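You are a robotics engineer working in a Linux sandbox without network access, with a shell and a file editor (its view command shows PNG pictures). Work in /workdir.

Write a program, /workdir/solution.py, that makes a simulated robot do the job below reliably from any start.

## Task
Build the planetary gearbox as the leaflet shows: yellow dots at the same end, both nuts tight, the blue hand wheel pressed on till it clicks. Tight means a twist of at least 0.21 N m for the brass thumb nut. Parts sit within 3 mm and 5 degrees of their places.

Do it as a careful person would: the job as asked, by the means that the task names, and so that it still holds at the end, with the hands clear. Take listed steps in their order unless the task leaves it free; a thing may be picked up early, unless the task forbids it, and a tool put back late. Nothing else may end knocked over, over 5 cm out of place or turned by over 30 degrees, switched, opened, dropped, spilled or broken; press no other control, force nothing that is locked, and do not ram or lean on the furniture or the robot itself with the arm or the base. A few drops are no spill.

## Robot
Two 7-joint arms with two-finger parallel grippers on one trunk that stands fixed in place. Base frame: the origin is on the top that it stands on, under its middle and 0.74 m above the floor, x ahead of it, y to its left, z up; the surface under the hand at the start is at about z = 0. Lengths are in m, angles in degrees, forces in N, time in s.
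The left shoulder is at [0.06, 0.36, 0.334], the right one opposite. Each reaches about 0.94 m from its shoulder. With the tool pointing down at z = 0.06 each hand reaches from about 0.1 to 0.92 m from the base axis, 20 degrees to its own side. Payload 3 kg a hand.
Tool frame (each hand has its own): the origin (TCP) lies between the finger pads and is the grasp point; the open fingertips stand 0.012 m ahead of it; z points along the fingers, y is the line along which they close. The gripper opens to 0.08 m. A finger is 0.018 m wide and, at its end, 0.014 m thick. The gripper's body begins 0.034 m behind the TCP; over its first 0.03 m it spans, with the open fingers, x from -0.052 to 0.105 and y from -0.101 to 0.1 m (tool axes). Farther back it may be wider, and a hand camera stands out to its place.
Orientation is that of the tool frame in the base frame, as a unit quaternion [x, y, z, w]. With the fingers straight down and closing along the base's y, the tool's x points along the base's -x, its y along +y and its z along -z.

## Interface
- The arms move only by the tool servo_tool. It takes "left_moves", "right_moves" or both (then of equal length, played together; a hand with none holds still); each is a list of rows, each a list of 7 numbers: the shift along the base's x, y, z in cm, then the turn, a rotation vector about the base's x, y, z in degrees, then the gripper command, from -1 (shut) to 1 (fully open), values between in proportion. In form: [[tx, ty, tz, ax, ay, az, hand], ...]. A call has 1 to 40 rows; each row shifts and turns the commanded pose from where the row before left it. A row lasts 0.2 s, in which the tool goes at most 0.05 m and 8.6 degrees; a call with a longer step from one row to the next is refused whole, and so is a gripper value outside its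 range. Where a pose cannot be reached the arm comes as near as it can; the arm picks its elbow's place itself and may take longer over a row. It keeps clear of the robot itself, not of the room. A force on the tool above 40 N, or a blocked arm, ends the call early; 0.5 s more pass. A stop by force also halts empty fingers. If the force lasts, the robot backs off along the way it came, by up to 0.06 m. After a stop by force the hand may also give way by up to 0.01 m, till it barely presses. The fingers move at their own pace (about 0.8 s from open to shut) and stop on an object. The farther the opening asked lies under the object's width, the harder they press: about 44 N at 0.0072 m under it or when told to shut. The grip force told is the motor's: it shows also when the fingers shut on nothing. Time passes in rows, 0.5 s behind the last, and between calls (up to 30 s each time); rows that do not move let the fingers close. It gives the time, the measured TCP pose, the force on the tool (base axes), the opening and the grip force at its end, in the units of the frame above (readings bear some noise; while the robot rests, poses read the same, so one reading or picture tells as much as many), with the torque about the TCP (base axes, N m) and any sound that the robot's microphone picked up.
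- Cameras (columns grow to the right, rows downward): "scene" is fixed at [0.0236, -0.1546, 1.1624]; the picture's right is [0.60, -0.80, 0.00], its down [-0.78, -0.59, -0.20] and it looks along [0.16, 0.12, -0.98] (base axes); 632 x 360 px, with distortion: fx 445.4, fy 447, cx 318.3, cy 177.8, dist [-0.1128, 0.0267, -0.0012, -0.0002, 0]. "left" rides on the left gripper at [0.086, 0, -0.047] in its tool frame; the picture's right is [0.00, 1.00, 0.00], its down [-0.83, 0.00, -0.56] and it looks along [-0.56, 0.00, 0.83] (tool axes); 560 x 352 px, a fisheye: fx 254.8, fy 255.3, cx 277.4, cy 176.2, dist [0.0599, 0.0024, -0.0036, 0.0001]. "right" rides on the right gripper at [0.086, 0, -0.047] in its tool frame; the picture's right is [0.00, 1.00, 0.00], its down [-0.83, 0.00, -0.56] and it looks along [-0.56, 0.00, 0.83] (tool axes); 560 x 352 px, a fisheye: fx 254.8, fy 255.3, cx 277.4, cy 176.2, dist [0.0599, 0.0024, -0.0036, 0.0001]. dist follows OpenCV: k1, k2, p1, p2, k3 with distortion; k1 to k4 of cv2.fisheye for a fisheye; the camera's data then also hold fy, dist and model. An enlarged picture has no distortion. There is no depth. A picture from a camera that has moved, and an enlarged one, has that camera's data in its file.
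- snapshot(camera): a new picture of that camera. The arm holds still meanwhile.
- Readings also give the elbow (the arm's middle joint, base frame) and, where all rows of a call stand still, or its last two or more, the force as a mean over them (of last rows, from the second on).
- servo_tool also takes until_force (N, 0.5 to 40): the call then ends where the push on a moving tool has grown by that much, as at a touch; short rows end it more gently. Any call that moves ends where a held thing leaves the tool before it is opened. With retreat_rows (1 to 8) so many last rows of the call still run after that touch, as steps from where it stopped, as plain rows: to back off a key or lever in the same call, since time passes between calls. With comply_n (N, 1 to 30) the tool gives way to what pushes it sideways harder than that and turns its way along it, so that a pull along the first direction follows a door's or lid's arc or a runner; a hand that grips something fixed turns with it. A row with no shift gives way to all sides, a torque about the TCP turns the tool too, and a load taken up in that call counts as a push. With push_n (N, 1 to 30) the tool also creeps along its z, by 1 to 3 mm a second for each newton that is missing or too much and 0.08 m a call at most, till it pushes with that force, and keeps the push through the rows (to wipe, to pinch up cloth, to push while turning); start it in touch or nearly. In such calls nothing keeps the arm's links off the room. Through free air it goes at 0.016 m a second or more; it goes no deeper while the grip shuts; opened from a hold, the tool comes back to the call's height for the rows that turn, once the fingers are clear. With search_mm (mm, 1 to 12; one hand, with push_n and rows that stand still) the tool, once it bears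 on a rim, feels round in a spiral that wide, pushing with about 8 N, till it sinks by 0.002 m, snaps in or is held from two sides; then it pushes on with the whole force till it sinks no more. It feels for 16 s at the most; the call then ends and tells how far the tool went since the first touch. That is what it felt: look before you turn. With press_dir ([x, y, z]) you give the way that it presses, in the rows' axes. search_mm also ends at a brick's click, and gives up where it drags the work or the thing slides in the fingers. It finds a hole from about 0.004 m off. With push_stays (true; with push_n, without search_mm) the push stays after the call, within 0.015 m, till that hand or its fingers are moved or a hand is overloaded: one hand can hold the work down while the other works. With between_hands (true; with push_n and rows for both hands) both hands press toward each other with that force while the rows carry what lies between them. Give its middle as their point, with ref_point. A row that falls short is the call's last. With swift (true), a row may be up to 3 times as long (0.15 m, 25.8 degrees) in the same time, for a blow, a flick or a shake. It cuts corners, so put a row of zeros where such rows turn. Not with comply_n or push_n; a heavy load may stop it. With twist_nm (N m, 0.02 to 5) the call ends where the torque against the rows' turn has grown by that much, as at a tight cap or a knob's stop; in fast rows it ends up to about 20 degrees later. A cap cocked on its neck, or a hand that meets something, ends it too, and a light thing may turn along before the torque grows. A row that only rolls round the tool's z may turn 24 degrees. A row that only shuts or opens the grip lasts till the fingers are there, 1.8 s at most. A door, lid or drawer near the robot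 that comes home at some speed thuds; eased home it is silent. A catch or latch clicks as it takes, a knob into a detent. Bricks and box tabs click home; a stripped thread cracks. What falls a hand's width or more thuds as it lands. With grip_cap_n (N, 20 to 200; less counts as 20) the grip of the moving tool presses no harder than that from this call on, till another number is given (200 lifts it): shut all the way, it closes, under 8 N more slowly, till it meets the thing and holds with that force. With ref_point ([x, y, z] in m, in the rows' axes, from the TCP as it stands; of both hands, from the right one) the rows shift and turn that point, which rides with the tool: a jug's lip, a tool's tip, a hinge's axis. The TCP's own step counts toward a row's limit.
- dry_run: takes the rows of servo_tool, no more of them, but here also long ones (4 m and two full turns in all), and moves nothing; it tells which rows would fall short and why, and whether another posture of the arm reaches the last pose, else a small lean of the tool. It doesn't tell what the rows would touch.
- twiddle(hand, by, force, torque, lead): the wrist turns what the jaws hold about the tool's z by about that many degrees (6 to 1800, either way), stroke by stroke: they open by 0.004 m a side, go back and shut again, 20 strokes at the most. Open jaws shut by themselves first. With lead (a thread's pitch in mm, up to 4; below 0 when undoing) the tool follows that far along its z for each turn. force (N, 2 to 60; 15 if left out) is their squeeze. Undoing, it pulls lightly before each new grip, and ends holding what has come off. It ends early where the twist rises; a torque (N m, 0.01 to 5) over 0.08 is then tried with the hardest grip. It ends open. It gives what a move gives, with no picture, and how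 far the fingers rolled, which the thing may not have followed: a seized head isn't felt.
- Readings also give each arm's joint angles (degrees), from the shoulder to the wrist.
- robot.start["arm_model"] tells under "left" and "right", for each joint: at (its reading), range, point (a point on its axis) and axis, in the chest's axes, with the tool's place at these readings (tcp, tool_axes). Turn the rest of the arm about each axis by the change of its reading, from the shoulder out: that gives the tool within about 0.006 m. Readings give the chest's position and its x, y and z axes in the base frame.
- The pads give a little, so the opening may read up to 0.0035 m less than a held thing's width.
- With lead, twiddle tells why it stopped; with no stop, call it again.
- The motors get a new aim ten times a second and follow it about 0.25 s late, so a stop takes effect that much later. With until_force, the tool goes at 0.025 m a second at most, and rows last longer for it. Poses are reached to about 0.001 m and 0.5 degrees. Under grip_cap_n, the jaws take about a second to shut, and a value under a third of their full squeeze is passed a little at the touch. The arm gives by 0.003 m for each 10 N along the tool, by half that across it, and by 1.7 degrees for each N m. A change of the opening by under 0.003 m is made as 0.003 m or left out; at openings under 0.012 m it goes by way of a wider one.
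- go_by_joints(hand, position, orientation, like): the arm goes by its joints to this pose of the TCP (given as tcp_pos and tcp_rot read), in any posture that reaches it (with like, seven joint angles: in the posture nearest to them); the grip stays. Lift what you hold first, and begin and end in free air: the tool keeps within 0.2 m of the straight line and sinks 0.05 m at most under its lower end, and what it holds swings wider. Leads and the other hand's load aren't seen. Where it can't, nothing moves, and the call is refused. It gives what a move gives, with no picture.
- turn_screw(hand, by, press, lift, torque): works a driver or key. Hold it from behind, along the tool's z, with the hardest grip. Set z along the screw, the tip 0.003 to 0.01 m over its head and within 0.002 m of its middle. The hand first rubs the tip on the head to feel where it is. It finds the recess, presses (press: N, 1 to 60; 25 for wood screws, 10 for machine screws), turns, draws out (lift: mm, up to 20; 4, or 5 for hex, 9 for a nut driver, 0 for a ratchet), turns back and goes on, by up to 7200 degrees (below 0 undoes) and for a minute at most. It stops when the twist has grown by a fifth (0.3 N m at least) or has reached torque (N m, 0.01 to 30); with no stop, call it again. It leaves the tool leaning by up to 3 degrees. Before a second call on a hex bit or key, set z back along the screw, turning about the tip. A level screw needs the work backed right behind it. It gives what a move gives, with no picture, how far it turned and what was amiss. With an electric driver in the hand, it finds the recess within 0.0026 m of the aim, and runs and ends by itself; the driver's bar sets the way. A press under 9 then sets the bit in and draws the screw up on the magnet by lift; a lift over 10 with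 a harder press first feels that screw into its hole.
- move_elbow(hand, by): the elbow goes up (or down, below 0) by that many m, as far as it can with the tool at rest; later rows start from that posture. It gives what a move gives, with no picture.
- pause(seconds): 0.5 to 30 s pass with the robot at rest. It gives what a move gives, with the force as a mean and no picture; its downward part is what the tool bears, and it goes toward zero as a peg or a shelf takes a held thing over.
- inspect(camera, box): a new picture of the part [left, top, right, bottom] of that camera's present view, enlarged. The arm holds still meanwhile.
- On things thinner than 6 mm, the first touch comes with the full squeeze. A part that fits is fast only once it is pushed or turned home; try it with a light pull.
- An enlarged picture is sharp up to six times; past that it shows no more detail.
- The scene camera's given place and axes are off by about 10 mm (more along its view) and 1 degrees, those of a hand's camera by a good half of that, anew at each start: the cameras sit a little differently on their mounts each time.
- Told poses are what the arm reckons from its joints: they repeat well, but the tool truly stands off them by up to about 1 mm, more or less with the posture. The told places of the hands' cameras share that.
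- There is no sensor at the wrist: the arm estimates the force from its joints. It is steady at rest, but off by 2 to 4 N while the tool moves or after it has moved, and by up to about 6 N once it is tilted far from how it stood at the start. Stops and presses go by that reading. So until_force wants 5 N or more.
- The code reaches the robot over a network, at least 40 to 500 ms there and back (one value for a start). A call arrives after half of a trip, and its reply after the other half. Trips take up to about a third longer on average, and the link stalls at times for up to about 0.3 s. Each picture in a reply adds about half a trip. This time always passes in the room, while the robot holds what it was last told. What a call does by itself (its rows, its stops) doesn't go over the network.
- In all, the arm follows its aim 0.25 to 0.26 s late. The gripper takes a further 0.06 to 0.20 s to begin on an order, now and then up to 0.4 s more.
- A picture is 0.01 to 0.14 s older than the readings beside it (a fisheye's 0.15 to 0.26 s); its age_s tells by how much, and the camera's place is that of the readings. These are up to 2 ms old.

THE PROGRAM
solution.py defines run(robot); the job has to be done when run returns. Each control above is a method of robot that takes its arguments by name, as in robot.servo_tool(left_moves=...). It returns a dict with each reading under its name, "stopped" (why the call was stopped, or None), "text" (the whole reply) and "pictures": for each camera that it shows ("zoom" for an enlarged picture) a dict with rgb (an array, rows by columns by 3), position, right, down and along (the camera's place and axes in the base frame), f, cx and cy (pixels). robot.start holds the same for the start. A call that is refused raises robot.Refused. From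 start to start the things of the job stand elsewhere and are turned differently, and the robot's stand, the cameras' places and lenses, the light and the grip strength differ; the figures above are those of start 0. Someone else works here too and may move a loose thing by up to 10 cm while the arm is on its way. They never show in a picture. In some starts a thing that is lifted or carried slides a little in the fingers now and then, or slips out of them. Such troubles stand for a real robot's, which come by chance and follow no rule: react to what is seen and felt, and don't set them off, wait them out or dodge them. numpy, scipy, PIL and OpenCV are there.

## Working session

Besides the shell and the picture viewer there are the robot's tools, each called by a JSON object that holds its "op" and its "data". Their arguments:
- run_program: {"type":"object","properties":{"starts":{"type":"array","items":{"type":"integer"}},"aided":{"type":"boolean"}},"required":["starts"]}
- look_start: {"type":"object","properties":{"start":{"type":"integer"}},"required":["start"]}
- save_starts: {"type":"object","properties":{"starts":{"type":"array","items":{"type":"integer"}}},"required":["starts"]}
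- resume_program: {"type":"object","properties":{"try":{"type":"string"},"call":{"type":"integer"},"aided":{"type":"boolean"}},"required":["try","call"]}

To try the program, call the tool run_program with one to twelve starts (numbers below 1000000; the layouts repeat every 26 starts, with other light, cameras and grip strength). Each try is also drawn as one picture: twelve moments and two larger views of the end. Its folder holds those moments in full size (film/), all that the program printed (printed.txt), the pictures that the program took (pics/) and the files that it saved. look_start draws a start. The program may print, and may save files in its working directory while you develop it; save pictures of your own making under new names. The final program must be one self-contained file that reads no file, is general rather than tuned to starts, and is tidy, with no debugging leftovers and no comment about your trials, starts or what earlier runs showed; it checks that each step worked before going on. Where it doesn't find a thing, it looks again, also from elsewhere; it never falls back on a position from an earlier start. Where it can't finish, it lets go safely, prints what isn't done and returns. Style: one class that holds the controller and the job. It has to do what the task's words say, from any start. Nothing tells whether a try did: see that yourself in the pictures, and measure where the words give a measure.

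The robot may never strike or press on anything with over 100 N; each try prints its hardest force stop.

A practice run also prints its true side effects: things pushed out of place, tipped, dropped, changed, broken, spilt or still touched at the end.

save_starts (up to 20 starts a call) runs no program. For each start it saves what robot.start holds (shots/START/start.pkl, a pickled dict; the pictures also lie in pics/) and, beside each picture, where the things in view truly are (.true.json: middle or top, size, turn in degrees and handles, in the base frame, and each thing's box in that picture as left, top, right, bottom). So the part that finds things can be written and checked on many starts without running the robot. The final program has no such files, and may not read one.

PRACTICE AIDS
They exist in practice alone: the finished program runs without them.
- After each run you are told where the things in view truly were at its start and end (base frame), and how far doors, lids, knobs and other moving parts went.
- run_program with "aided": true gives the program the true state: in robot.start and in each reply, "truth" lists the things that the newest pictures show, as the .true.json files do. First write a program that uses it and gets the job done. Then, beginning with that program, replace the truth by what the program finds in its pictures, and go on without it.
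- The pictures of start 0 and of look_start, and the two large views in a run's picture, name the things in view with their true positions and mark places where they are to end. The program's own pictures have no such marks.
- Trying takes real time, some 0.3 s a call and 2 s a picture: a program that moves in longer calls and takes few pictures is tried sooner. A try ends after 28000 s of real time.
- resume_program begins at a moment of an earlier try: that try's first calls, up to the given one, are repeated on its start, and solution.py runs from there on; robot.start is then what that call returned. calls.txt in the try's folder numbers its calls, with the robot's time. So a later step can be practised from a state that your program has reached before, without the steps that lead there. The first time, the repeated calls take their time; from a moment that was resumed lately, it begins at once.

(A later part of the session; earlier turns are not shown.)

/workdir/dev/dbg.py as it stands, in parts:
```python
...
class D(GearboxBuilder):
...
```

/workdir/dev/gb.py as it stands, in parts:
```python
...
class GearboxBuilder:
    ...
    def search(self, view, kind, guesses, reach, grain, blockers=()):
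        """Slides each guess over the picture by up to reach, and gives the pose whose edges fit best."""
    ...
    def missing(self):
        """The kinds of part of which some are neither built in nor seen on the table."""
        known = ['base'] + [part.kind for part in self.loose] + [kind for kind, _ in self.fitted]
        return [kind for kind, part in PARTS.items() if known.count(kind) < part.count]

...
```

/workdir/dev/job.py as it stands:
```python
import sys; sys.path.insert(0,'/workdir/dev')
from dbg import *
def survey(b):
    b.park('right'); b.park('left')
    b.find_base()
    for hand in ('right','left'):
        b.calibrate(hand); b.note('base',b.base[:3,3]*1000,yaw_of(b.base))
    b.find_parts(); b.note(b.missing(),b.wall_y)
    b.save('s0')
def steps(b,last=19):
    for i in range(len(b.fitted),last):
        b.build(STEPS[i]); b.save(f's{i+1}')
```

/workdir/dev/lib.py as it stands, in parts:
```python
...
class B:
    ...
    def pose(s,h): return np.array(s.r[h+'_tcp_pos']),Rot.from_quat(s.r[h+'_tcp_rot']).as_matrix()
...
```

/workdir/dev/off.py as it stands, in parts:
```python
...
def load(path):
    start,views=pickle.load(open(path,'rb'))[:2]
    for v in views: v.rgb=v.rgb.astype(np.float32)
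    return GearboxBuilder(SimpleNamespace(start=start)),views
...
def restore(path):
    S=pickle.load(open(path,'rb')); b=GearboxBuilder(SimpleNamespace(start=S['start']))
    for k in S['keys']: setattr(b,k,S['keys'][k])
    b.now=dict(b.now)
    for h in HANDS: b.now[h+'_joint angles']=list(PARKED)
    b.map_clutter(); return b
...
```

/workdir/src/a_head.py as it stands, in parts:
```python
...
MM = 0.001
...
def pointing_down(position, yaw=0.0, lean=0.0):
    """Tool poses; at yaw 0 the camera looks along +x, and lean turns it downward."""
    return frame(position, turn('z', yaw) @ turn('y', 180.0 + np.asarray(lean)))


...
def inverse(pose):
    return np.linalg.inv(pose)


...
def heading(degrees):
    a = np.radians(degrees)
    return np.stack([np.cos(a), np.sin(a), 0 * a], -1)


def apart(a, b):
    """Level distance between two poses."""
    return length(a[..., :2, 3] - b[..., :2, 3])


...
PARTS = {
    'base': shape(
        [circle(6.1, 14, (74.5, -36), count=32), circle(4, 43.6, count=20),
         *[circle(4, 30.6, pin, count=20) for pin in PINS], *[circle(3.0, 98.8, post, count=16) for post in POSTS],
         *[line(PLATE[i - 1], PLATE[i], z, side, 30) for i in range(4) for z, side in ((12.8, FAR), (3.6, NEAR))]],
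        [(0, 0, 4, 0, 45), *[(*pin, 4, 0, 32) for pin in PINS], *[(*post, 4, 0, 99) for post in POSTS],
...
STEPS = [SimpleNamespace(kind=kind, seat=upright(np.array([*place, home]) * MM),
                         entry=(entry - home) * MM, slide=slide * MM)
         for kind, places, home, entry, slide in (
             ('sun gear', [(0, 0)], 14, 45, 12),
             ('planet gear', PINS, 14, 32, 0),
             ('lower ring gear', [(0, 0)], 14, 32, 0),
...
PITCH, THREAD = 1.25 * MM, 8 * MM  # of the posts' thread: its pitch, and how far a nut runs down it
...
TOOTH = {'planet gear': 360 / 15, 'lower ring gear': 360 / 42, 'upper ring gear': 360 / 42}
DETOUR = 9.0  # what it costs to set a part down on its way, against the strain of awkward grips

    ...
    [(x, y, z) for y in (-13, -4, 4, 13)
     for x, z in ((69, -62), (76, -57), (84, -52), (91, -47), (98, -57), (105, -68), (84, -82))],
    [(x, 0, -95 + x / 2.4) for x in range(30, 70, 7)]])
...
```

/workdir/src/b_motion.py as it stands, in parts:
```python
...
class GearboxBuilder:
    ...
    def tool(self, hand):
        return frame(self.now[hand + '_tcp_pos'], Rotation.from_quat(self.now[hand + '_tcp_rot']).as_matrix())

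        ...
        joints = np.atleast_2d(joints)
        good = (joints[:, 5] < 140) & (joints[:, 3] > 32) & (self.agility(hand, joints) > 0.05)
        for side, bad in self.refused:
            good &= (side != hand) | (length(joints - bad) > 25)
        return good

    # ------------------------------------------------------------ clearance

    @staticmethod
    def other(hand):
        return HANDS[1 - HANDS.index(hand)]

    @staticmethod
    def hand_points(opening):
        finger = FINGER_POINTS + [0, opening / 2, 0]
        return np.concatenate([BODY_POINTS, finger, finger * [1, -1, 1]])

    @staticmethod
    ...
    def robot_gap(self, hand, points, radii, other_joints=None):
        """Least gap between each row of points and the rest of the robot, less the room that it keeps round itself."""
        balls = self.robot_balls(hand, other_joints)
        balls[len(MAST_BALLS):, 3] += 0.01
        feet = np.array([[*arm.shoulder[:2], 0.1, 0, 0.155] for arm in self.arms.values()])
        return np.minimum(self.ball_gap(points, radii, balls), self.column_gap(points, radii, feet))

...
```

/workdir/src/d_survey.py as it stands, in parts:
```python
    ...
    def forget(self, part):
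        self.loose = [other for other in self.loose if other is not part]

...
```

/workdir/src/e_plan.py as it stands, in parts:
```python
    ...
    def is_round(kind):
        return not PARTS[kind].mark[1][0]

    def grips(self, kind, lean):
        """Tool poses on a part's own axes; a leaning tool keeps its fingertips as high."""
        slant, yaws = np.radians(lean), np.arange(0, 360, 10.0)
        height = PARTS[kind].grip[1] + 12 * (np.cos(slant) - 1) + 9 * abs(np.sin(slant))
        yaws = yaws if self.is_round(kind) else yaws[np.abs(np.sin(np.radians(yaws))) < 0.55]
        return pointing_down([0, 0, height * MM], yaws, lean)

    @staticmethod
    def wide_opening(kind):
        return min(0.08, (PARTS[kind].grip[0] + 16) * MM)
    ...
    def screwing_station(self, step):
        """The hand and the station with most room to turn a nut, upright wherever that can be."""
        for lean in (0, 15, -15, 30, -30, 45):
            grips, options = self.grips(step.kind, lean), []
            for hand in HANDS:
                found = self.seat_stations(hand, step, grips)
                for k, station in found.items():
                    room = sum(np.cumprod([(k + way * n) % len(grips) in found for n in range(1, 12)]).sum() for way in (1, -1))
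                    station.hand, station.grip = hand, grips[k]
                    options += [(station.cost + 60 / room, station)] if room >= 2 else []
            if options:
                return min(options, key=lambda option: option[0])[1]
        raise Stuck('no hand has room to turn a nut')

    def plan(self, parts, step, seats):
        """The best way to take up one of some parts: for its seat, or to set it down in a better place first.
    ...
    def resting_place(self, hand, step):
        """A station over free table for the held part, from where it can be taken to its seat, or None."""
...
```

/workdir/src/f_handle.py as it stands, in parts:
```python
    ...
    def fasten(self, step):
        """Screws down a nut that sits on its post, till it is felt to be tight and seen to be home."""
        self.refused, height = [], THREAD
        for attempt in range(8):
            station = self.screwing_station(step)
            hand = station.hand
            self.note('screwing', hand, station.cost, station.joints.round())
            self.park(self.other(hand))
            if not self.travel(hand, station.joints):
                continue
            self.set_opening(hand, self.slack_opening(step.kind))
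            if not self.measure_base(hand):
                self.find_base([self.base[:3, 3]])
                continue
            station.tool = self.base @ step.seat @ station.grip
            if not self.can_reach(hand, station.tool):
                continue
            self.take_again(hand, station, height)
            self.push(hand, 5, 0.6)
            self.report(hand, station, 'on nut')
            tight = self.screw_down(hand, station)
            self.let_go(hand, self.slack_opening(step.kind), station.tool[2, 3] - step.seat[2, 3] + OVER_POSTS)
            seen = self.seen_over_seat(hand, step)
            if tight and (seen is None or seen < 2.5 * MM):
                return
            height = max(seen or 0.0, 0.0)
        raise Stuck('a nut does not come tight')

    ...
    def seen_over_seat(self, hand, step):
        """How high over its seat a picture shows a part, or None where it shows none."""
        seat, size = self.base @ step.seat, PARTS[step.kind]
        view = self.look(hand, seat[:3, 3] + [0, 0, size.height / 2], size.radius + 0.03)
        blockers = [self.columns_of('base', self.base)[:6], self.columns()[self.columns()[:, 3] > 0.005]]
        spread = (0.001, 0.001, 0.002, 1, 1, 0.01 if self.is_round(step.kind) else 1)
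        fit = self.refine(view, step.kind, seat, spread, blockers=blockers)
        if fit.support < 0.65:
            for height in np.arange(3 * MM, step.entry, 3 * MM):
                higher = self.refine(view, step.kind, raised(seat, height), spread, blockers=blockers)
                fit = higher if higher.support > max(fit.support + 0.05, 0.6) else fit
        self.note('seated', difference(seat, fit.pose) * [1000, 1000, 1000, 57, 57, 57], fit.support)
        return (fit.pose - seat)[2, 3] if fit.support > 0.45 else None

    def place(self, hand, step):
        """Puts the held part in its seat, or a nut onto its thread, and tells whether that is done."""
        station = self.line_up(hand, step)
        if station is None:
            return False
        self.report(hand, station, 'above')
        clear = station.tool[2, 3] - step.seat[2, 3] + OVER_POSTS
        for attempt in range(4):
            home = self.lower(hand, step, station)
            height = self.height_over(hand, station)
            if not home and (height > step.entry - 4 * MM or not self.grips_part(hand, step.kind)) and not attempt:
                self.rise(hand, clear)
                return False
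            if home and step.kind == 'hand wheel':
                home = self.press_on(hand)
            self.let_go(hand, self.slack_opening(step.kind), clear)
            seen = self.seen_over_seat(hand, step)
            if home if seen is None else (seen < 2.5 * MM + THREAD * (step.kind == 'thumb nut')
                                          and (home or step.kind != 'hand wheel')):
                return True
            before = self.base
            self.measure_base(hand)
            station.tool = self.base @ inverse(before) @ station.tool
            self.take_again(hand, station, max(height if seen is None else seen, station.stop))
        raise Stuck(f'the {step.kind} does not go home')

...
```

{"op": "run_program", "data": {"starts": [4], "aided": true}}

```text
start 4: the program ran to its end; ended at 136 s after 93 calls; force stops 0; side effects: none; picture: runs/040_start4/film.png
truly, at the start (base frame, m): gearbox base middle [0.322, -0.118, 0.049], turned -91.0 degrees; sun gear middle [0.116, 0.086, 0.01], turned -70.0 degrees; planet gear middle [0.231, 0.032, 0.01], turned -82.0 degrees; planet gear middle [0.222, 0.094, 0.01], turned 63.0 degrees; planet gear middle [0.23, 0.243, 0.01], turned 40.0 degrees; planet gear middle [0.169, 0.005, 0.01], turned -159.0 degrees; planet gear middle [0.308, 0.217, 0.01], turned -172.0 degrees; planet gear middle [0.235, 0.31, 0.01], turned 128.0 degrees; lower ring gear middle [0.428, 0.209, 0.032], turned -104.0 degrees; upper ring gear middle [0.425, -0.379, 0.027], turned 119.0 degrees; pin bridge middle [0.423, 0.058, 0.013], turned -178.0 degrees; bearing bridge middle [0.461, -0.148, 0.004], turned -102.0 degrees; spacer sleeve middle [0.214, -0.281, 0.013], turned 129.0 degrees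; spacer sleeve middle [0.255, -0.262, 0.013], turned 157.0 degrees; spacer sleeve middle [0.239, -0.107, 0.013], turned 7.0 degrees; spacer sleeve middle [0.528, -0.412, 0.013], turned 36.0 degrees
truly, at the end (base frame, m): gearbox base middle [0.322, -0.118, 0.049], turned -91.0 degrees; sun gear middle [0.116, 0.086, 0.01], turned -70.0 degrees; planet gear middle [0.231, 0.032, 0.01], turned -82.0 degrees; planet gear middle [0.222, 0.094, 0.01], turned 63.0 degrees; planet gear middle [0.169, 0.005, 0.01], turned -159.0 degrees; planet gear middle [0.308, 0.217, 0.01], turned -172.0 degrees; lower ring gear middle [0.428, 0.209, 0.032], turned -104.0 degrees; upper ring gear middle [0.425, -0.379, 0.027], turned 119.0 degrees; pin bridge middle [0.423, 0.058, 0.013], turned -178.0 degrees; bearing bridge middle [0.461, -0.148, 0.004], turned -102.0 degrees; spacer sleeve middle [0.214, -0.281, 0.013], turned 129.0 degrees; spacer sleeve middle [0.255, -0.262, 0.013], turned 157.0 degrees; spacer sleeve middle [0.239, -0.107, 0.013], turned 7.0 degrees; spacer sleeve middle [0.528, -0.412, 0.013], turned 36.0 degrees; ball bearing middle [0.146, -0.076, 0.006], turned -149.0 degrees; brass thumb nut middle [0.181, -0.407, 0.008], turned -68.0 degrees
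```

```bash
cd /workdir; python3 - <<'P'
import pickle
o=pickle.load(open('runs/040_start4/probe.pkl','rb'))
n=0
for h,az,lean,rel,t,q in o:
    if t and n<3: print(h,az,lean,rel,q.round(),t[:900]); n+=1
print(len(o),sum(t is not None for *_,t,q in o))
P
```

```text
right 0 30 0 [  1. -22.  -1. 167.  -0.  66.   0.] right hand would fall short: row 13, 14, 15, 16, 17, 18, 19, 20, 21, 22, 23, 24, 25, 26, 27, 28, 29, 30, 31 (row 13: joint 4 at its end (1 is at the shoulder); short by 0.004 m and 0.0 degrees; no clear posture reaches the last pose from here)
right 0 30 45 [  8. -26.   4. 171. -16.  62. -22.] right hand would fall short: row 17, 18, 19, 20, 21, 22, 23, 24, 25, 26, 27, 28, 29, 30, 31 (row 17: the arm would meet the robot's body; short by 0.004 m and 0.0 degrees; no clear posture reaches the last pose from here)
right 0 -30 135 [  -7.  -26.   -5.  171.   16.   62. -157.] right hand would fall short: row 20, 21, 22, 23, 24, 25, 26, 27, 28, 29, 30, 31 (row 20: joint 4, 7 at its end (1 is at the shoulder); short by 0.007 m and 0.0 degrees; no clear posture reaches the last pose from here)
88 27
```

```bash
cd /workdir; cat > dev/pr.py <<'P'
import pickle,re,sys
o=pickle.load(open(sys.argv[1],'rb'))
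for h,az,lean,rel,t,q in o:
    if t:
        m=re.search(r'\(row (\d+): ([^;(]*)',t); s=re.search(r'short by ([\d.]+)',t)
        print(h,az,lean,rel,q.round().astype(int),(220-5*(int(m[1])-1),m[2][:40],s[1],t[t.rfind(';'):][:40]) if m else t[:60])
P
python3 dev/pr.py runs/040_start4/probe.pkl
```

```text
right 0 30 0 [  1 -22  -1 167   0  66   0] (160, 'joint 4 at its end ', '0.004', '; no clear posture reaches the last pose')
right 0 30 45 [  8 -26   4 171 -16  62 -22] (140, "the arm would meet the robot's body", '0.004', '; no clear posture reaches the last pose')
right 0 -30 135 [  -7  -26   -5  171   16   62 -157] (125, 'joint 4, 7 at its end ', '0.007', '; no clear posture reaches the last pose')
right 0 -30 180 [  -1  -22    2  167    0   66 -180] (140, 'joint 4, 7 at its end ', '0.007', '; no clear posture reaches the last pose')
right 45 30 0 [ 40 -22   5 167   2  65  -2] (160, "the arm would meet the robot's body", '0.004', '; no clear posture reaches the last pose')
left 0 0 0 [ 42  60  50  69 -45  71  92] (205, "the arm would meet the robot's body", '0.006', '; no clear posture reaches the last pose')
left 0 0 90 [  41   61   54   69  -48   72 -177] (200, "the arm would meet the robot's body", '0.003', '; no clear posture reaches the last pose')
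left 0 0 135 [  40   62   55   68  -49   73 -132] (170, "the arm would meet the robot's body", '0.003', '; no clear posture reaches the last pose')
left 0 0 180 [ 42  60  51  69 -45  71 -88] (150, "the arm would meet the robot's body", '0.004', '; no clear posture reaches the last pose')
left 0 0 -90 [ 41  61  54  69 -48  72   3] (200, "the arm would meet the robot's body", '0.006', '; no clear posture reaches the last pose')
left 0 15 0 [61 52 14 63  3 70 69] (185, "the arm would meet the robot's body", '0.005', '; no clear posture reaches the last pose')
left 0 15 45 [ 76  44  -7  80  23  53 102] (155, 'the arm would meet the other arm', '0.004', '; no clear posture reaches the last pose')
left 0 15 90 [  39   50   43   87  -38   43 -178] (195, "the arm would meet the robot's body", '0.008', '; no clear posture reaches the last pose')
left 0 15 135 [  34   57   56   84  -64   58 -120] (200, "the arm would meet the robot's body", '0.003', '; no clear posture reaches the last pose')
left 0 30 45 [50 44 24 87 17 42 99] (140, "the arm would meet the robot's body", '0.004', '; no clear posture reaches the last pose')
left 0 30 90 [  45   42   30   99  -23   16 -186] (195, "the arm would meet the robot's body", '0.008', '; no clear posture reaches the last pose')
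left 0 30 135 [  70   38    4   96  -40   24 -119] (220, "the arm would meet the robot's body", '0.048', '; no clear posture reaches the last pose')
left 0 -15 180 [  64   52   10   63    6   70 -112] (135, 'the arm would meet the other arm', '0.006', '; no clear posture reaches the last pose')
left 0 -15 -90 [ 40  48  40  87 -35  42   1] (200, "the arm would meet the robot's body", '0.005', '; no clear posture reaches the last pose')
left 0 -30 -90 [ 47  41  28 100 -18  15 -10] (195, "the arm would meet the robot's body", '0.008', '; no clear posture reaches the last pose')
left 45 0 0 [ 92  20 -18 119   9  42 114] (210, "the arm would meet the robot's body", '0.004', '; no clear posture reaches the last pose')
left 45 0 90 [  66   19    9  119   -4   42 -147] (200, "the arm would meet the robot's body", '0.005', '; no clear posture reaches the last pose')
left 45 0 180 [ 70  19   5 119  -2  42 -59] (150, "the arm would meet the robot's body", '0.006', '; no clear posture reaches the last pose')
left 45 0 -90 [ 70  19   4 119  -2  42  31] (205, "the arm would meet the robot's body", '0.004', '; no clear posture reaches the last pose')
left 45 30 0 [ 58  17  13 126  47  33  77] (160, "the arm would meet the robot's body", '0.004', '; no clear posture reaches the last pose')
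left 45 30 90 [ 30  21  44 129 -78  26 -87] (200, "the arm would meet the robot's body", '0.004', '; no clear posture reaches the last pose')
left 45 30 -90 [58 34 15 93  5 80 25] (200, "the arm would meet the robot's body", '0.004', '; no clear posture reaches the last pose')
```

```bash
cd /workdir
cat > solution.py <<'P'
import os; os.environ['OMP_NUM_THREADS']='1'; os.environ['OPENBLAS_NUM_THREADS']='1'
import sys; sys.path.insert(0,'/workdir/dev')
from job import *
def run(robot):
    b=D(robot); b.survey(); print(b.missing())
P
```

```text
(no output)
```

{"op": "run_program", "data": {"starts": [3,8,10,11,12,13,14,15,16], "aided": true}}

```text
start 3: the program ran to its end; ended at 87 s after 66 calls; force stops 0; side effects: none; picture: runs/041_start3/film.png
truly, at the start (base frame, m): gearbox base middle [0.114, -0.16, 0.049], turned -100.0 degrees; sun gear middle [0.178, 0.083, 0.01], turned -27.0 degrees; planet gear middle [0.282, 0.182, 0.01], turned 104.0 degrees; planet gear middle [0.08, 0.108, 0.01], turned 31.0 degrees; planet gear middle [0.349, 0.356, 0.01], turned -1.0 degrees; planet gear middle [0.341, 0.06, 0.01], turned 40.0 degrees; planet gear middle [0.251, 0.126, 0.01], turned -163.0 degrees; planet gear middle [0.198, 0.285, 0.01], turned 178.0 degrees; lower ring gear middle [0.444, 0.214, 0.032], turned -179.0 degrees; upper ring gear middle [0.551, -0.392, 0.027], turned -139.0 degrees; pin bridge middle [0.441, -0.07, 0.013], turned -101.0 degrees; bearing bridge middle [0.318, -0.087, 0.004], turned 89.0 degrees; spacer sleeve middle [0.251, -0.204, 0.013], turned 11.0 degrees; spacer sleeve middle [0.193, -0.354, 0.013], turned -81.0 degrees; spacer sleeve middle [0.233, -0.032, 0.013], turned 76.0 degrees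; spacer sleeve middle [0.349, -0.332, 0.013], turned -151.0 degrees
truly, at the end (base frame, m): gearbox base middle [0.114, -0.16, 0.049], turned -100.0 degrees; sun gear middle [0.178, 0.083, 0.01], turned -27.0 degrees; planet gear middle [0.282, 0.182, 0.01], turned 104.0 degrees; planet gear middle [0.08, 0.108, 0.01], turned 31.0 degrees; planet gear middle [0.349, 0.356, 0.01], turned -1.0 degrees; planet gear middle [0.341, 0.06, 0.01], turned 40.0 degrees; planet gear middle [0.251, 0.126, 0.01], turned -163.0 degrees; planet gear middle [0.198, 0.285, 0.01], turned 178.0 degrees; lower ring gear middle [0.444, 0.214, 0.032], turned -179.0 degrees; upper ring gear middle [0.551, -0.392, 0.027], turned -139.0 degrees; pin bridge middle [0.441, -0.07, 0.013], turned -101.0 degrees; bearing bridge middle [0.318, -0.087, 0.004], turned 89.0 degrees; spacer sleeve middle [0.251, -0.204, 0.013], turned 11.0 degrees; spacer sleeve middle [0.193, -0.354, 0.013], turned -81.0 degrees; spacer sleeve middle [0.233, -0.032, 0.013], turned 76.0 degrees; spacer sleeve middle [0.349, -0.332, 0.013], turned -151.0 degrees
[]

start 8: the program ran to its end; ended at 106 s after 63 calls; force stops 0; side effects: none; picture: runs/041_start8/film.png
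truly, at the start (base frame, m): gearbox base middle [0.317, -0.301, 0.049], turned -86.0 degrees; sun gear middle [0.163, -0.177, 0.01], turned 70.0 degrees; planet gear middle [0.102, -0.172, 0.01], turned 120.0 degrees; planet gear middle [0.069, -0.115, 0.01], turned 169.0 degrees; planet gear middle [0.183, -0.04, 0.01], turned -20.0 degrees; planet gear middle [0.331, -0.066, 0.01], turned -94.0 degrees; planet gear middle [0.315, 0.012, 0.01], turned -1.0 degrees; planet gear middle [0.196, 0.098, 0.01], turned -28.0 degrees; lower ring gear middle [0.42, 0.011, 0.032], turned -5.0 degrees; upper ring gear middle [0.441, -0.582, 0.027], turned 112.0 degrees; pin bridge middle [0.443, -0.222, 0.013], turned -88.0 degrees; bearing bridge middle [0.44, -0.415, 0.004], turned -78.0 degrees; spacer sleeve middle [0.282, -0.135, 0.013], turned 9.0 degrees; spacer sleeve middle [0.178, -0.328, 0.013], turned -95.0 degrees; spacer sleeve middle [0.069, -0.576, 0.013], turned 79.0 degrees; spacer sleeve middle [0.259, -0.584, 0.013], turned 136.0 degrees
truly, at the end (base frame, m): gearbox base middle [0.317, -0.301, 0.049], turned -86.0 degrees; sun gear middle [0.163, -0.177, 0.01], turned 70.0 degrees; planet gear middle [0.102, -0.172, 0.01], turned 120.0 degrees; planet gear middle [0.069, -0.115, 0.01], turned 169.0 degrees; planet gear middle [0.183, -0.04, 0.01], turned -20.0 degrees; planet gear middle [0.331, -0.066, 0.01], turned -94.0 degrees; planet gear middle [0.315, 0.012, 0.01], turned -1.0 degrees; planet gear middle [0.196, 0.098, 0.01], turned -28.0 degrees; lower ring gear middle [0.42, 0.011, 0.032], turned -5.0 degrees; upper ring gear middle [0.441, -0.582, 0.027], turned 112.0 degrees; pin bridge middle [0.443, -0.222, 0.013], turned -88.0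 degrees; bearing bridge middle [0.44, -0.415, 0.004], turned -78.0 degrees; spacer sleeve middle [0.282, -0.135, 0.013], turned 9.0 degrees; spacer sleeve middle [0.178, -0.328, 0.013], turned -95.0 degrees; spacer sleeve middle [0.259, -0.584, 0.013], turned 136.0 degrees; ball bearing middle [0.634, -0.488, 0.006], turned -104.0 degrees
[]

start 10: the program ran to its end; ended at 95 s after 56 calls; force stops 0; side effects: none; picture: runs/041_start10/film.png
truly, at the start (base frame, m): gearbox base middle [0.304, -0.011, 0.049], turned 108.0 degrees; sun gear middle [0.257, 0.148, 0.01], turned 30.0 degrees; planet gear middle [0.17, 0.231, 0.01], turned 105.0 degrees; planet gear middle [0.25, 0.209, 0.01], turned -93.0 degrees; planet gear middle [0.239, 0.349, 0.01], turned -175.0 degrees; planet gear middle [0.375, 0.282, 0.01], turned 176.0 degrees; planet gear middle [0.321, 0.231, 0.01], turned -178.0 degrees; planet gear middle [0.177, 0.325, 0.01], turned -7.0 degrees; lower ring gear middle [0.473, 0.337, 0.032], turned -179.0 degrees; upper ring gear middle [0.424, -0.33, 0.027], turned 60.0 degrees; pin bridge middle [0.443, 0.094, 0.013], turned -97.0 degrees; bearing bridge middle [0.445, -0.109, 0.004], turned -83.0 degrees; spacer sleeve middle [0.172, 0.122, 0.013], turned -145.0 degrees; spacer sleeve middle [0.24, -0.366, 0.013], turned -86.0 degrees; spacer sleeve middle [0.093, -0.167, 0.013], turned -143.0 degrees; spacer sleeve middle [0.373, -0.147, 0.013], turned 112.0 degrees
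truly, at the end (base frame, m): gearbox base middle [0.304, -0.011, 0.049], turned 108.0 degrees; sun gear middle [0.257, 0.148, 0.01], turned 30.0 degrees; planet gear middle [0.17, 0.231, 0.01], turned 105.0 degrees; planet gear middle [0.25, 0.209, 0.01], turned -93.0 degrees; planet gear middle [0.239, 0.349, 0.01], turned -175.0 degrees; planet gear middle [0.375, 0.282, 0.01], turned 176.0 degrees; planet gear middle [0.321, 0.231, 0.01], turned -178.0 degrees; planet gear middle [0.177, 0.325, 0.01], turned -7.0 degrees; lower ring gear middle [0.473, 0.337, 0.032], turned -179.0 degrees; upper ring gear middle [0.424, -0.33, 0.027], turned 60.0 degrees; pin bridge middle [0.443, 0.094, 0.013], turned -97.0 degrees; bearing bridge middle [0.445, -0.109, 0.004], turned -83.0 degrees; spacer sleeve middle [0.172, 0.122, 0.013], turned -145.0 degrees; spacer sleeve middle [0.24, -0.366, 0.013], turned -86.0 degrees; spacer sleeve middle [0.093, -0.167, 0.013], turned -143.0 degrees; spacer sleeve middle [0.373, -0.147, 0.013], turned 112.0 degrees
[]

start 11: the program ran to its end; ended at 126 s after 63 calls; force stops 0; side effects: none; picture: runs/041_start11/film.png
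truly, at the start (base frame, m): gearbox base middle [0.308, -0.195, 0.049], turned -85.0 degrees; sun gear middle [0.327, 0.026, 0.01], turned -147.0 degrees; planet gear middle [0.186, -0.039, 0.01], turned 103.0 degrees; planet gear middle [0.136, 0.024, 0.01], turned 42.0 degrees; planet gear middle [0.163, 0.118, 0.01], turned 111.0 degrees; planet gear middle [0.232, 0.037, 0.01], turned -100.0 degrees; planet gear middle [0.301, 0.139, 0.01], turned -138.0 degrees; planet gear middle [0.209, 0.223, 0.01], turned -108.0 degrees; lower ring gear middle [0.436, 0.108, 0.032], turned 115.0 degrees; upper ring gear middle [0.458, -0.538, 0.027], turned -31.0 degrees; pin bridge middle [0.441, -0.095, 0.013], turned -88.0 degrees; bearing bridge middle [0.429, -0.331, 0.004], turned -101.0 degrees; spacer sleeve middle [0.258, -0.614, 0.013], turned 104.0 degrees; spacer sleeve middle [0.204, -0.166, 0.013], turned 144.0 degrees; spacer sleeve middle [0.268, -0.332, 0.013], turned -63.0 degrees; spacer sleeve middle [0.207, -0.219, 0.013], turned 12.0 degrees
truly, at the end (base frame, m): gearbox base middle [0.308, -0.195, 0.049], turned -85.0 degrees; sun gear middle [0.327, 0.026, 0.01], turned -147.0 degrees; planet gear middle [0.186, -0.039, 0.01], turned 103.0 degrees; planet gear middle [0.136, 0.024, 0.01], turned 42.0 degrees; planet gear middle [0.163, 0.118, 0.01], turned 111.0 degrees; planet gear middle [0.232, 0.037, 0.01], turned -100.0 degrees; planet gear middle [0.301, 0.139, 0.01], turned -138.0 degrees; planet gear middle [0.209, 0.223, 0.01], turned -108.0 degrees; lower ring gear middle [0.436, 0.108, 0.032], turned 115.0 degrees; upper ring gear middle [0.458, -0.538, 0.027], turned -31.0 degrees; pin bridge middle [0.441, -0.095, 0.013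], turned -88.0 degrees; bearing bridge middle [0.429, -0.331, 0.004], turned -101.0 degrees; spacer sleeve middle [0.258, -0.614, 0.013], turned 104.0 degrees; spacer sleeve middle [0.204, -0.166, 0.013], turned 144.0 degrees; spacer sleeve middle [0.268, -0.332, 0.013], turned -63.0 degrees; spacer sleeve middle [0.207, -0.219, 0.013], turned 12.0 degrees
[]

start 12: the program ran to its end; ended at 109 s after 64 calls; force stops 0; side effects: none; picture: runs/041_start12/film.png
truly, at the start (base frame, m): gearbox base middle [0.306, -0.214, 0.049], turned -87.0 degrees; sun gear middle [0.151, -0.057, 0.01], turned -151.0 degrees; planet gear middle [0.095, 0.039, 0.01], turned 130.0 degrees; planet gear middle [0.194, 0.104, 0.01], turned 150.0 degrees; planet gear middle [0.127, 0.237, 0.01], turned -9.0 degrees; planet gear middle [0.174, 0.011, 0.01], turned -56.0 degrees; planet gear middle [0.255, 0.059, 0.01], turned -153.0 degrees; planet gear middle [0.332, 0.101, 0.01], turned -99.0 degrees; lower ring gear middle [0.447, 0.078, 0.032], turned -59.0 degrees; upper ring gear middle [0.459, -0.584, 0.027], turned -30.0 degrees; pin bridge middle [0.463, -0.094, 0.013], turned 102.0 degrees; bearing bridge middle [0.447, -0.311, 0.004], turned -89.0 degrees; spacer sleeve middle [0.402, -0.202, 0.013], turned -17.0 degrees; spacer sleeve middle [0.524, -0.464, 0.013], turned 172.0 degrees; spacer sleeve middle [0.167, -0.205, 0.013], turned -44.0 degrees; spacer sleeve middle [0.172, -0.162, 0.013], turned 107.0 degrees
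truly, at the end (base frame, m): gearbox base middle [0.306, -0.214, 0.049], turned -87.0 degrees; sun gear middle [0.151, -0.057, 0.01], turned -151.0 degrees; planet gear middle [0.095, 0.039, 0.01], turned 130.0 degrees; planet gear middle [0.194, 0.104, 0.01], turned 150.0 degrees; planet gear middle [0.127, 0.237, 0.01], turned -9.0 degrees; planet gear middle [0.174, 0.011, 0.01], turned -56.0 degrees; planet gear middle [0.255, 0.059, 0.01], turned -153.0 degrees; planet gear middle [0.332, 0.101, 0.01], turned -99.0 degrees; lower ring gear middle [0.447, 0.078, 0.032], turned -59.0 degrees; upper ring gear middle [0.459, -0.584, 0.027], turned -30.0 degrees; pin bridge middle [0.463, -0.094, 0.013], turned 102.0 degrees; bearing bridge middle [0.447, -0.311, 0.004], turned -89.0 degrees; spacer sleeve middle [0.402, -0.202, 0.013], turned -17.0 degrees; spacer sleeve middle [0.524, -0.464, 0.013], turned 172.0 degrees; spacer sleeve middle [0.167, -0.205, 0.013], turned -44.0 degrees; spacer sleeve middle [0.172, -0.162, 0.013], turned 107.0 degrees
[]

start 13: the program ran to its end; ended at 109 s after 59 calls; force stops 0; side effects: none; picture: runs/041_start13/film.png
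truly, at the start (base frame, m): gearbox base middle [0.279, -0.118, 0.049], turned -69.0 degrees; sun gear middle [0.258, 0.1, 0.01], turned 85.0 degrees; planet gear middle [0.298, 0.173, 0.01], turned 53.0 degrees; planet gear middle [0.122, 0.179, 0.01], turned 118.0 degrees; planet gear middle [0.241, 0.305, 0.01], turned -69.0 degrees; planet gear middle [0.368, 0.078, 0.01], turned 110.0 degrees; planet gear middle [0.424, 0.289, 0.01], turned -148.0 degrees; planet gear middle [0.34, 0.244, 0.01], turned -32.0 degrees; lower ring gear middle [0.485, 0.191, 0.032], turned 92.0 degrees; upper ring gear middle [0.414, -0.405, 0.027], turned 45.0 degrees; pin bridge middle [0.466, -0.004, 0.013], turned 80.0 degrees; bearing bridge middle [0.425, -0.203, 0.004], turned -81.0 degrees; spacer sleeve middle [0.494, -0.225, 0.013], turned -65.0 degrees; spacer sleeve middle [0.076, -0.202, 0.013], turned 169.0 degrees; spacer sleeve middle [0.229, -0.316, 0.013], turned 51.0 degrees; spacer sleeve middle [0.284, -0.313, 0.013], turned 66.0 degrees
truly, at the end (base frame, m): gearbox base middle [0.279, -0.118, 0.049], turned -69.0 degrees; sun gear middle [0.258, 0.1, 0.01], turned 85.0 degrees; planet gear middle [0.298, 0.173, 0.01], turned 53.0 degrees; planet gear middle [0.122, 0.179, 0.01], turned 118.0 degrees; planet gear middle [0.241, 0.305, 0.01], turned -69.0 degrees; planet gear middle [0.368, 0.078, 0.01], turned 110.0 degrees; planet gear middle [0.424, 0.289, 0.01], turned -148.0 degrees; planet gear middle [0.34, 0.244, 0.01], turned -32.0 degrees; lower ring gear middle [0.485, 0.191, 0.032], turned 92.0 degrees; upper ring gear middle [0.414, -0.405, 0.027], turned 45.0 degrees; pin bridge middle [0.466, -0.004, 0.013], turned 80.0 degrees;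 bearing bridge middle [0.425, -0.203, 0.004], turned -81.0 degrees; spacer sleeve middle [0.494, -0.225, 0.013], turned -65.0 degrees; spacer sleeve middle [0.076, -0.202, 0.013], turned 169.0 degrees; spacer sleeve middle [0.229, -0.316, 0.013], turned 51.0 degrees; spacer sleeve middle [0.284, -0.313, 0.013], turned 66.0 degrees
[]

start 14: the program ran to its end; ended at 93 s after 62 calls; force stops 0; side effects: none; picture: runs/041_start14/film.png
truly, at the start (base frame, m): gearbox base middle [0.313, -0.119, 0.049], turned -87.0 degrees; sun gear middle [0.208, 0.033, 0.01], turned 25.0 degrees; planet gear middle [0.115, 0.001, 0.01], turned 151.0 degrees; planet gear middle [0.199, 0.194, 0.01], turned 98.0 degrees; planet gear middle [0.09, 0.212, 0.01], turned -140.0 degrees; planet gear middle [0.34, 0.132, 0.01], turned 152.0 degrees; planet gear middle [0.163, 0.14, 0.01], turned 81.0 degrees; planet gear middle [0.207, 0.335, 0.01], turned -56.0 degrees; lower ring gear middle [0.363, 0.231, 0.032], turned -97.0 degrees; upper ring gear middle [0.396, -0.44, 0.027], turned 168.0 degrees; pin bridge middle [0.434, 0.032, 0.013], turned -87.0 degrees; bearing bridge middle [0.436, -0.166, 0.004], turned -103.0 degrees; spacer sleeve middle [0.186, -0.099, 0.013], turned -158.0 degrees; spacer sleeve middle [0.602, -0.373, 0.013], turned -10.0 degrees; spacer sleeve middle [0.212, -0.264, 0.013], turned 93.0 degrees; spacer sleeve middle [0.175, -0.223, 0.013], turned 173.0 degrees
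truly, at the end (base frame, m): gearbox base middle [0.313, -0.119, 0.049], turned -87.0 degrees; sun gear middle [0.208, 0.033, 0.01], turned 25.0 degrees; planet gear middle [0.115, 0.001, 0.01], turned 151.0 degrees; planet gear middle [0.199, 0.194, 0.01], turned 98.0 degrees; planet gear middle [0.09, 0.212, 0.01], turned -140.0 degrees; planet gear middle [0.34, 0.132, 0.01], turned 152.0 degrees; planet gear middle [0.163, 0.14, 0.01], turned 81.0 degrees; planet gear middle [0.207, 0.335, 0.01], turned -56.0 degrees; lower ring gear middle [0.363, 0.231, 0.032], turned -97.0 degrees; upper ring gear middle [0.396, -0.44, 0.027], turned 168.0 degrees; pin bridge middle [0.434, 0.032, 0.013], turned -87.0 degrees; bearing bridge middle [0.436, -0.166, 0.004], turned -103.0 degrees; spacer sleeve middle [0.186, -0.099, 0.013], turned -158.0 degrees; spacer sleeve middle [0.602, -0.373, 0.013], turned -10.0 degrees; spacer sleeve middle [0.212, -0.264, 0.013], turned 93.0 degrees; spacer sleeve middle [0.175, -0.223, 0.013], turned 173.0 degrees
[]

start 15: the program ran to its end; ended at 112 s after 63 calls; force stops 0; side effects: none; picture: runs/041_start15/film.png
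truly, at the start (base frame, m): gearbox base middle [0.278, -0.155, 0.049], turned 0.0 degrees; sun gear middle [0.175, 0.034, 0.01], turned 81.0 degrees; planet gear middle [0.119, -0.041, 0.01], turned 155.0 degrees; planet gear middle [0.216, 0.134, 0.01], turned 134.0 degrees; planet gear middle [0.194, 0.234, 0.01], turned -41.0 degrees; planet gear middle [0.232, 0.034, 0.01], turned 156.0 degrees; planet gear middle [0.295, 0.055, 0.01], turned 67.0 degrees; planet gear middle [0.364, 0.24, 0.01], turned 116.0 degrees; lower ring gear middle [0.412, 0.068, 0.032], turned -139.0 degrees; upper ring gear middle [0.455, -0.566, 0.027], turned 111.0 degrees; pin bridge middle [0.435, -0.104, 0.013], turned -87.0 degrees; bearing bridge middle [0.43, -0.36, 0.004], turned -86.0 degrees; spacer sleeve middle [0.32, -0.395, 0.013], turned -10.0 degrees; spacer sleeve middle [0.121, -0.475, 0.013], turned -20.0 degrees; spacer sleeve middle [0.156, -0.3, 0.013], turned -14.0 degrees; spacer sleeve middle [0.068, -0.544, 0.013], turned 78.0 degrees
truly, at the end (base frame, m): gearbox base middle [0.278, -0.155, 0.049], turned 0.0 degrees; sun gear middle [0.175, 0.034, 0.01], turned 81.0 degrees; planet gear middle [0.119, -0.041, 0.01], turned 155.0 degrees; planet gear middle [0.216, 0.134, 0.01], turned 134.0 degrees; planet gear middle [0.194, 0.234, 0.01], turned -41.0 degrees; planet gear middle [0.232, 0.034, 0.01], turned 156.0 degrees; planet gear middle [0.295, 0.055, 0.01], turned 67.0 degrees; planet gear middle [0.364, 0.24, 0.01], turned 116.0 degrees; lower ring gear middle [0.412, 0.068, 0.032], turned -139.0 degrees; upper ring gear middle [0.455, -0.566, 0.027], turned 111.0 degrees; pin bridge middle [0.435, -0.104, 0.013], turned -87.0 degrees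; bearing bridge middle [0.43, -0.36, 0.004], turned -86.0 degrees; spacer sleeve middle [0.32, -0.395, 0.013], turned -10.0 degrees; spacer sleeve middle [0.121, -0.475, 0.013], turned -20.0 degrees; spacer sleeve middle [0.156, -0.3, 0.013], turned -14.0 degrees; spacer sleeve middle [0.068, -0.544, 0.013], turned 78.0 degrees
[]

start 16: the program ran to its end; ended at 111 s after 59 calls; force stops 0; side effects: none; picture: runs/041_start16/film.png
truly, at the start (base frame, m): gearbox base middle [0.26, -0.072, 0.049], turned -2.0 degrees; sun gear middle [0.342, 0.097, 0.01], turned 122.0 degrees; planet gear middle [0.157, 0.077, 0.01], turned -165.0 degrees; planet gear middle [0.161, 0.207, 0.01], turned -139.0 degrees; planet gear middle [0.061, 0.187, 0.01], turned 48.0 degrees; planet gear middle [0.279, 0.039, 0.01], turned -108.0 degrees; planet gear middle [0.249, 0.13, 0.01], turned 99.0 degrees; planet gear middle [0.269, 0.3, 0.01], turned -87.0 degrees; lower ring gear middle [0.425, 0.219, 0.032], turned 80.0 degrees; upper ring gear middle [0.439, -0.483, 0.027], turned -22.0 degrees; pin bridge middle [0.438, 0.011, 0.013], turned -93.0 degrees; bearing bridge middle [0.406, -0.296, 0.004], turned -86.0 degrees; spacer sleeve middle [0.219, -0.18, 0.013], turned 29.0 degrees; spacer sleeve middle [0.438, -0.142, 0.013], turned 86.0 degrees; spacer sleeve middle [0.227, -0.342, 0.013], turned -53.0 degrees; spacer sleeve middle [0.287, -0.161, 0.013], turned -161.0 degrees
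truly, at the end (base frame, m): gearbox base middle [0.26, -0.072, 0.049], turned -2.0 degrees; sun gear middle [0.342, 0.097, 0.01], turned 122.0 degrees; planet gear middle [0.157, 0.077, 0.01], turned -165.0 degrees; planet gear middle [0.161, 0.207, 0.01], turned -139.0 degrees; planet gear middle [0.061, 0.187, 0.01], turned 48.0 degrees; planet gear middle [0.279, 0.039, 0.01], turned -108.0 degrees; planet gear middle [0.249, 0.13, 0.01], turned 99.0 degrees; planet gear middle [0.269, 0.3, 0.01], turned -87.0 degrees; lower ring gear middle [0.425, 0.219, 0.032], turned 80.0 degrees; upper ring gear middle [0.439, -0.483, 0.027], turned -22.0 degrees; pin bridge middle [0.438, 0.011, 0.013], turned -93.0 degrees; bearing bridge middle [0.406, -0.296, 0.004], turned -86.0 degrees; spacer sleeve middle [0.219, -0.18, 0.013], turned 29.0 degrees; spacer sleeve middle [0.438, -0.142, 0.013], turned 86.0 degrees; spacer sleeve middle [0.227, -0.342, 0.013], turned -53.0 degrees; spacer sleeve middle [0.287, -0.161, 0.013], turned -161.0 degrees
[]
```

```bash
cd /workdir; cat > dev/ed.py <<'P'
def sub(path,a,b,count=1):
    s=open(path).read(); assert a in s,(path,a); open(path,'w').write(s.replace(a,b,count))
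def between(path,start,end,new):
    s=open(path).read(); i=s.index(start); j=s.index(end,i); open(path,'w').write(s[:i]+new+s[j:])
A,B,C,D,E,F=['/workdir/src/'+n for n in ('a_head.py','b_motion.py','c_vision.py','d_survey.py','e_plan.py','f_handle.py')]
P
python3 - <<'P'
import sys; sys.path.insert(0,'dev')
from ed import *
between(E,"    def grips(","    @staticmethod\n    def wide_opening",'''    def grips(self, kind, lean):
        """Tool poses on a part's own axes; a leaning tool keeps its fingertips as high, and over the part's middle."""
        slant, yaws = np.radians(lean), np.arange(0, 360, 10.0)
        height = PARTS[kind].grip[1] + 12 * (np.cos(slant) - 1) + 9 * abs(np.sin(slant))
        ahead = max(15 * np.sin(slant) - 10 * np.cos(slant), 0.0)
        yaws = yaws if self.is_round(kind) else yaws[np.abs(np.sin(np.radians(yaws))) < 0.55]
        return pointing_down((ahead * heading(yaws) + [0, 0, height]) * MM, yaws, lean)

''')
sub(E,"for lean in (0, 15, -15, 30, -30, 45):","for lean in LEANS:",2)
sub(A,"DETOUR =","LEANS = (0, 15, -15, 30, -30, 45, 55)  # of the tool, in the order in which they are tried\nDETOUR =")
sub(A,"(98, -57), (105, -68)","(105, -57), (105, -68)")
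sub(B,"[*arm.shoulder[:2], 0.1, 0, 0.155]","[*arm.shoulder[:2], 0.098, 0, 0.155]")
sub(F,"spread = (0.001, 0.001, 0.002,","spread = (0.0005, 0.0005, 0.002,")
sub(F,"seen < 2.5 * MM + THREAD","seen < 4 * MM + THREAD")
sub(F,"seen is None or seen < 2.5 * MM","seen is None or seen < 4 * MM")
P
bash src/build.sh; cat > dev/plantest.py <<'P'
import sys; sys.path.insert(0,'/workdir/dev')
from off import *
def layout(s):
    return restore(sorted(glob.glob(f'/workdir/runs/0{"27" if s==0 else "[34][0-9]"}_start{s}/s0.pkl'))[-1])
def simulate(b):
    out=[]
    for step in STEPS[len(b.fitted):]:
        parts=sorted((p for p in b.loose if p.kind==step.kind),key=lambda p:apart(p.pose,b.base)); t=time.time()
        pl=b.plan(parts,step,{})
        if pl is None: out.append(f'NONE:{step.kind}{[(p.pose[:2,3]*1000).round().tolist() for p in parts]}'); b.forget(parts[0])
        else:
            lean=np.degrees(np.arccos(-pl.grip[2,2])); b.forget(pl.part); tag=f'{pl.hand[0]}{pl.cost:.0f}'+(f'/{lean:.0f}' if lean>1 else '')
            if pl.detour:
                b.arms[pl.hand].load=SimpleNamespace(kind=step.kind,pose=inverse(pl.grip)); d=b.resting_place(pl.hand,step); b.arms[pl.hand].load=None
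                tag+='D' if d else f'D-FAIL:{step.kind}'
            out.append(tag+(f'[{time.time()-t:.0f}s]' if time.time()-t>15 else ''))
        if step.kind=='thumb nut':
            try: st=b.screwing_station(step); out.append(f'(screw {st.hand[0]}{np.degrees(np.arccos(-st.tool[2,2])):.0f} room {st.room})')
            except RuntimeError: out.append('NOSCREW')
        b.fitted.append((step.kind,step.seat))
    return out
if __name__=='__main__':
    for s in map(int,sys.argv[1:]): print(s,*simulate(layout(s)),flush=True)
P
sed -i 's/station.hand, station.grip = hand, grips\[k\]/station.hand, station.grip, station.room = hand, grips[k], room/' src/e_plan.py; bash src/build.sh; ls runs/*_start0/s0.pkl; export OMP_NUM_THREADS=1; nohup python3 dev/plantest.py 4 5 6 7 8 10 11 12 13 14 15 16 3 > dev/p1.txt 2>&1 &
```

```text
runs/013_start0/s0.pkl
runs/017_start0/s0.pkl
runs/019_start0/s0.pkl
runs/028_start0/s0.pkl
```

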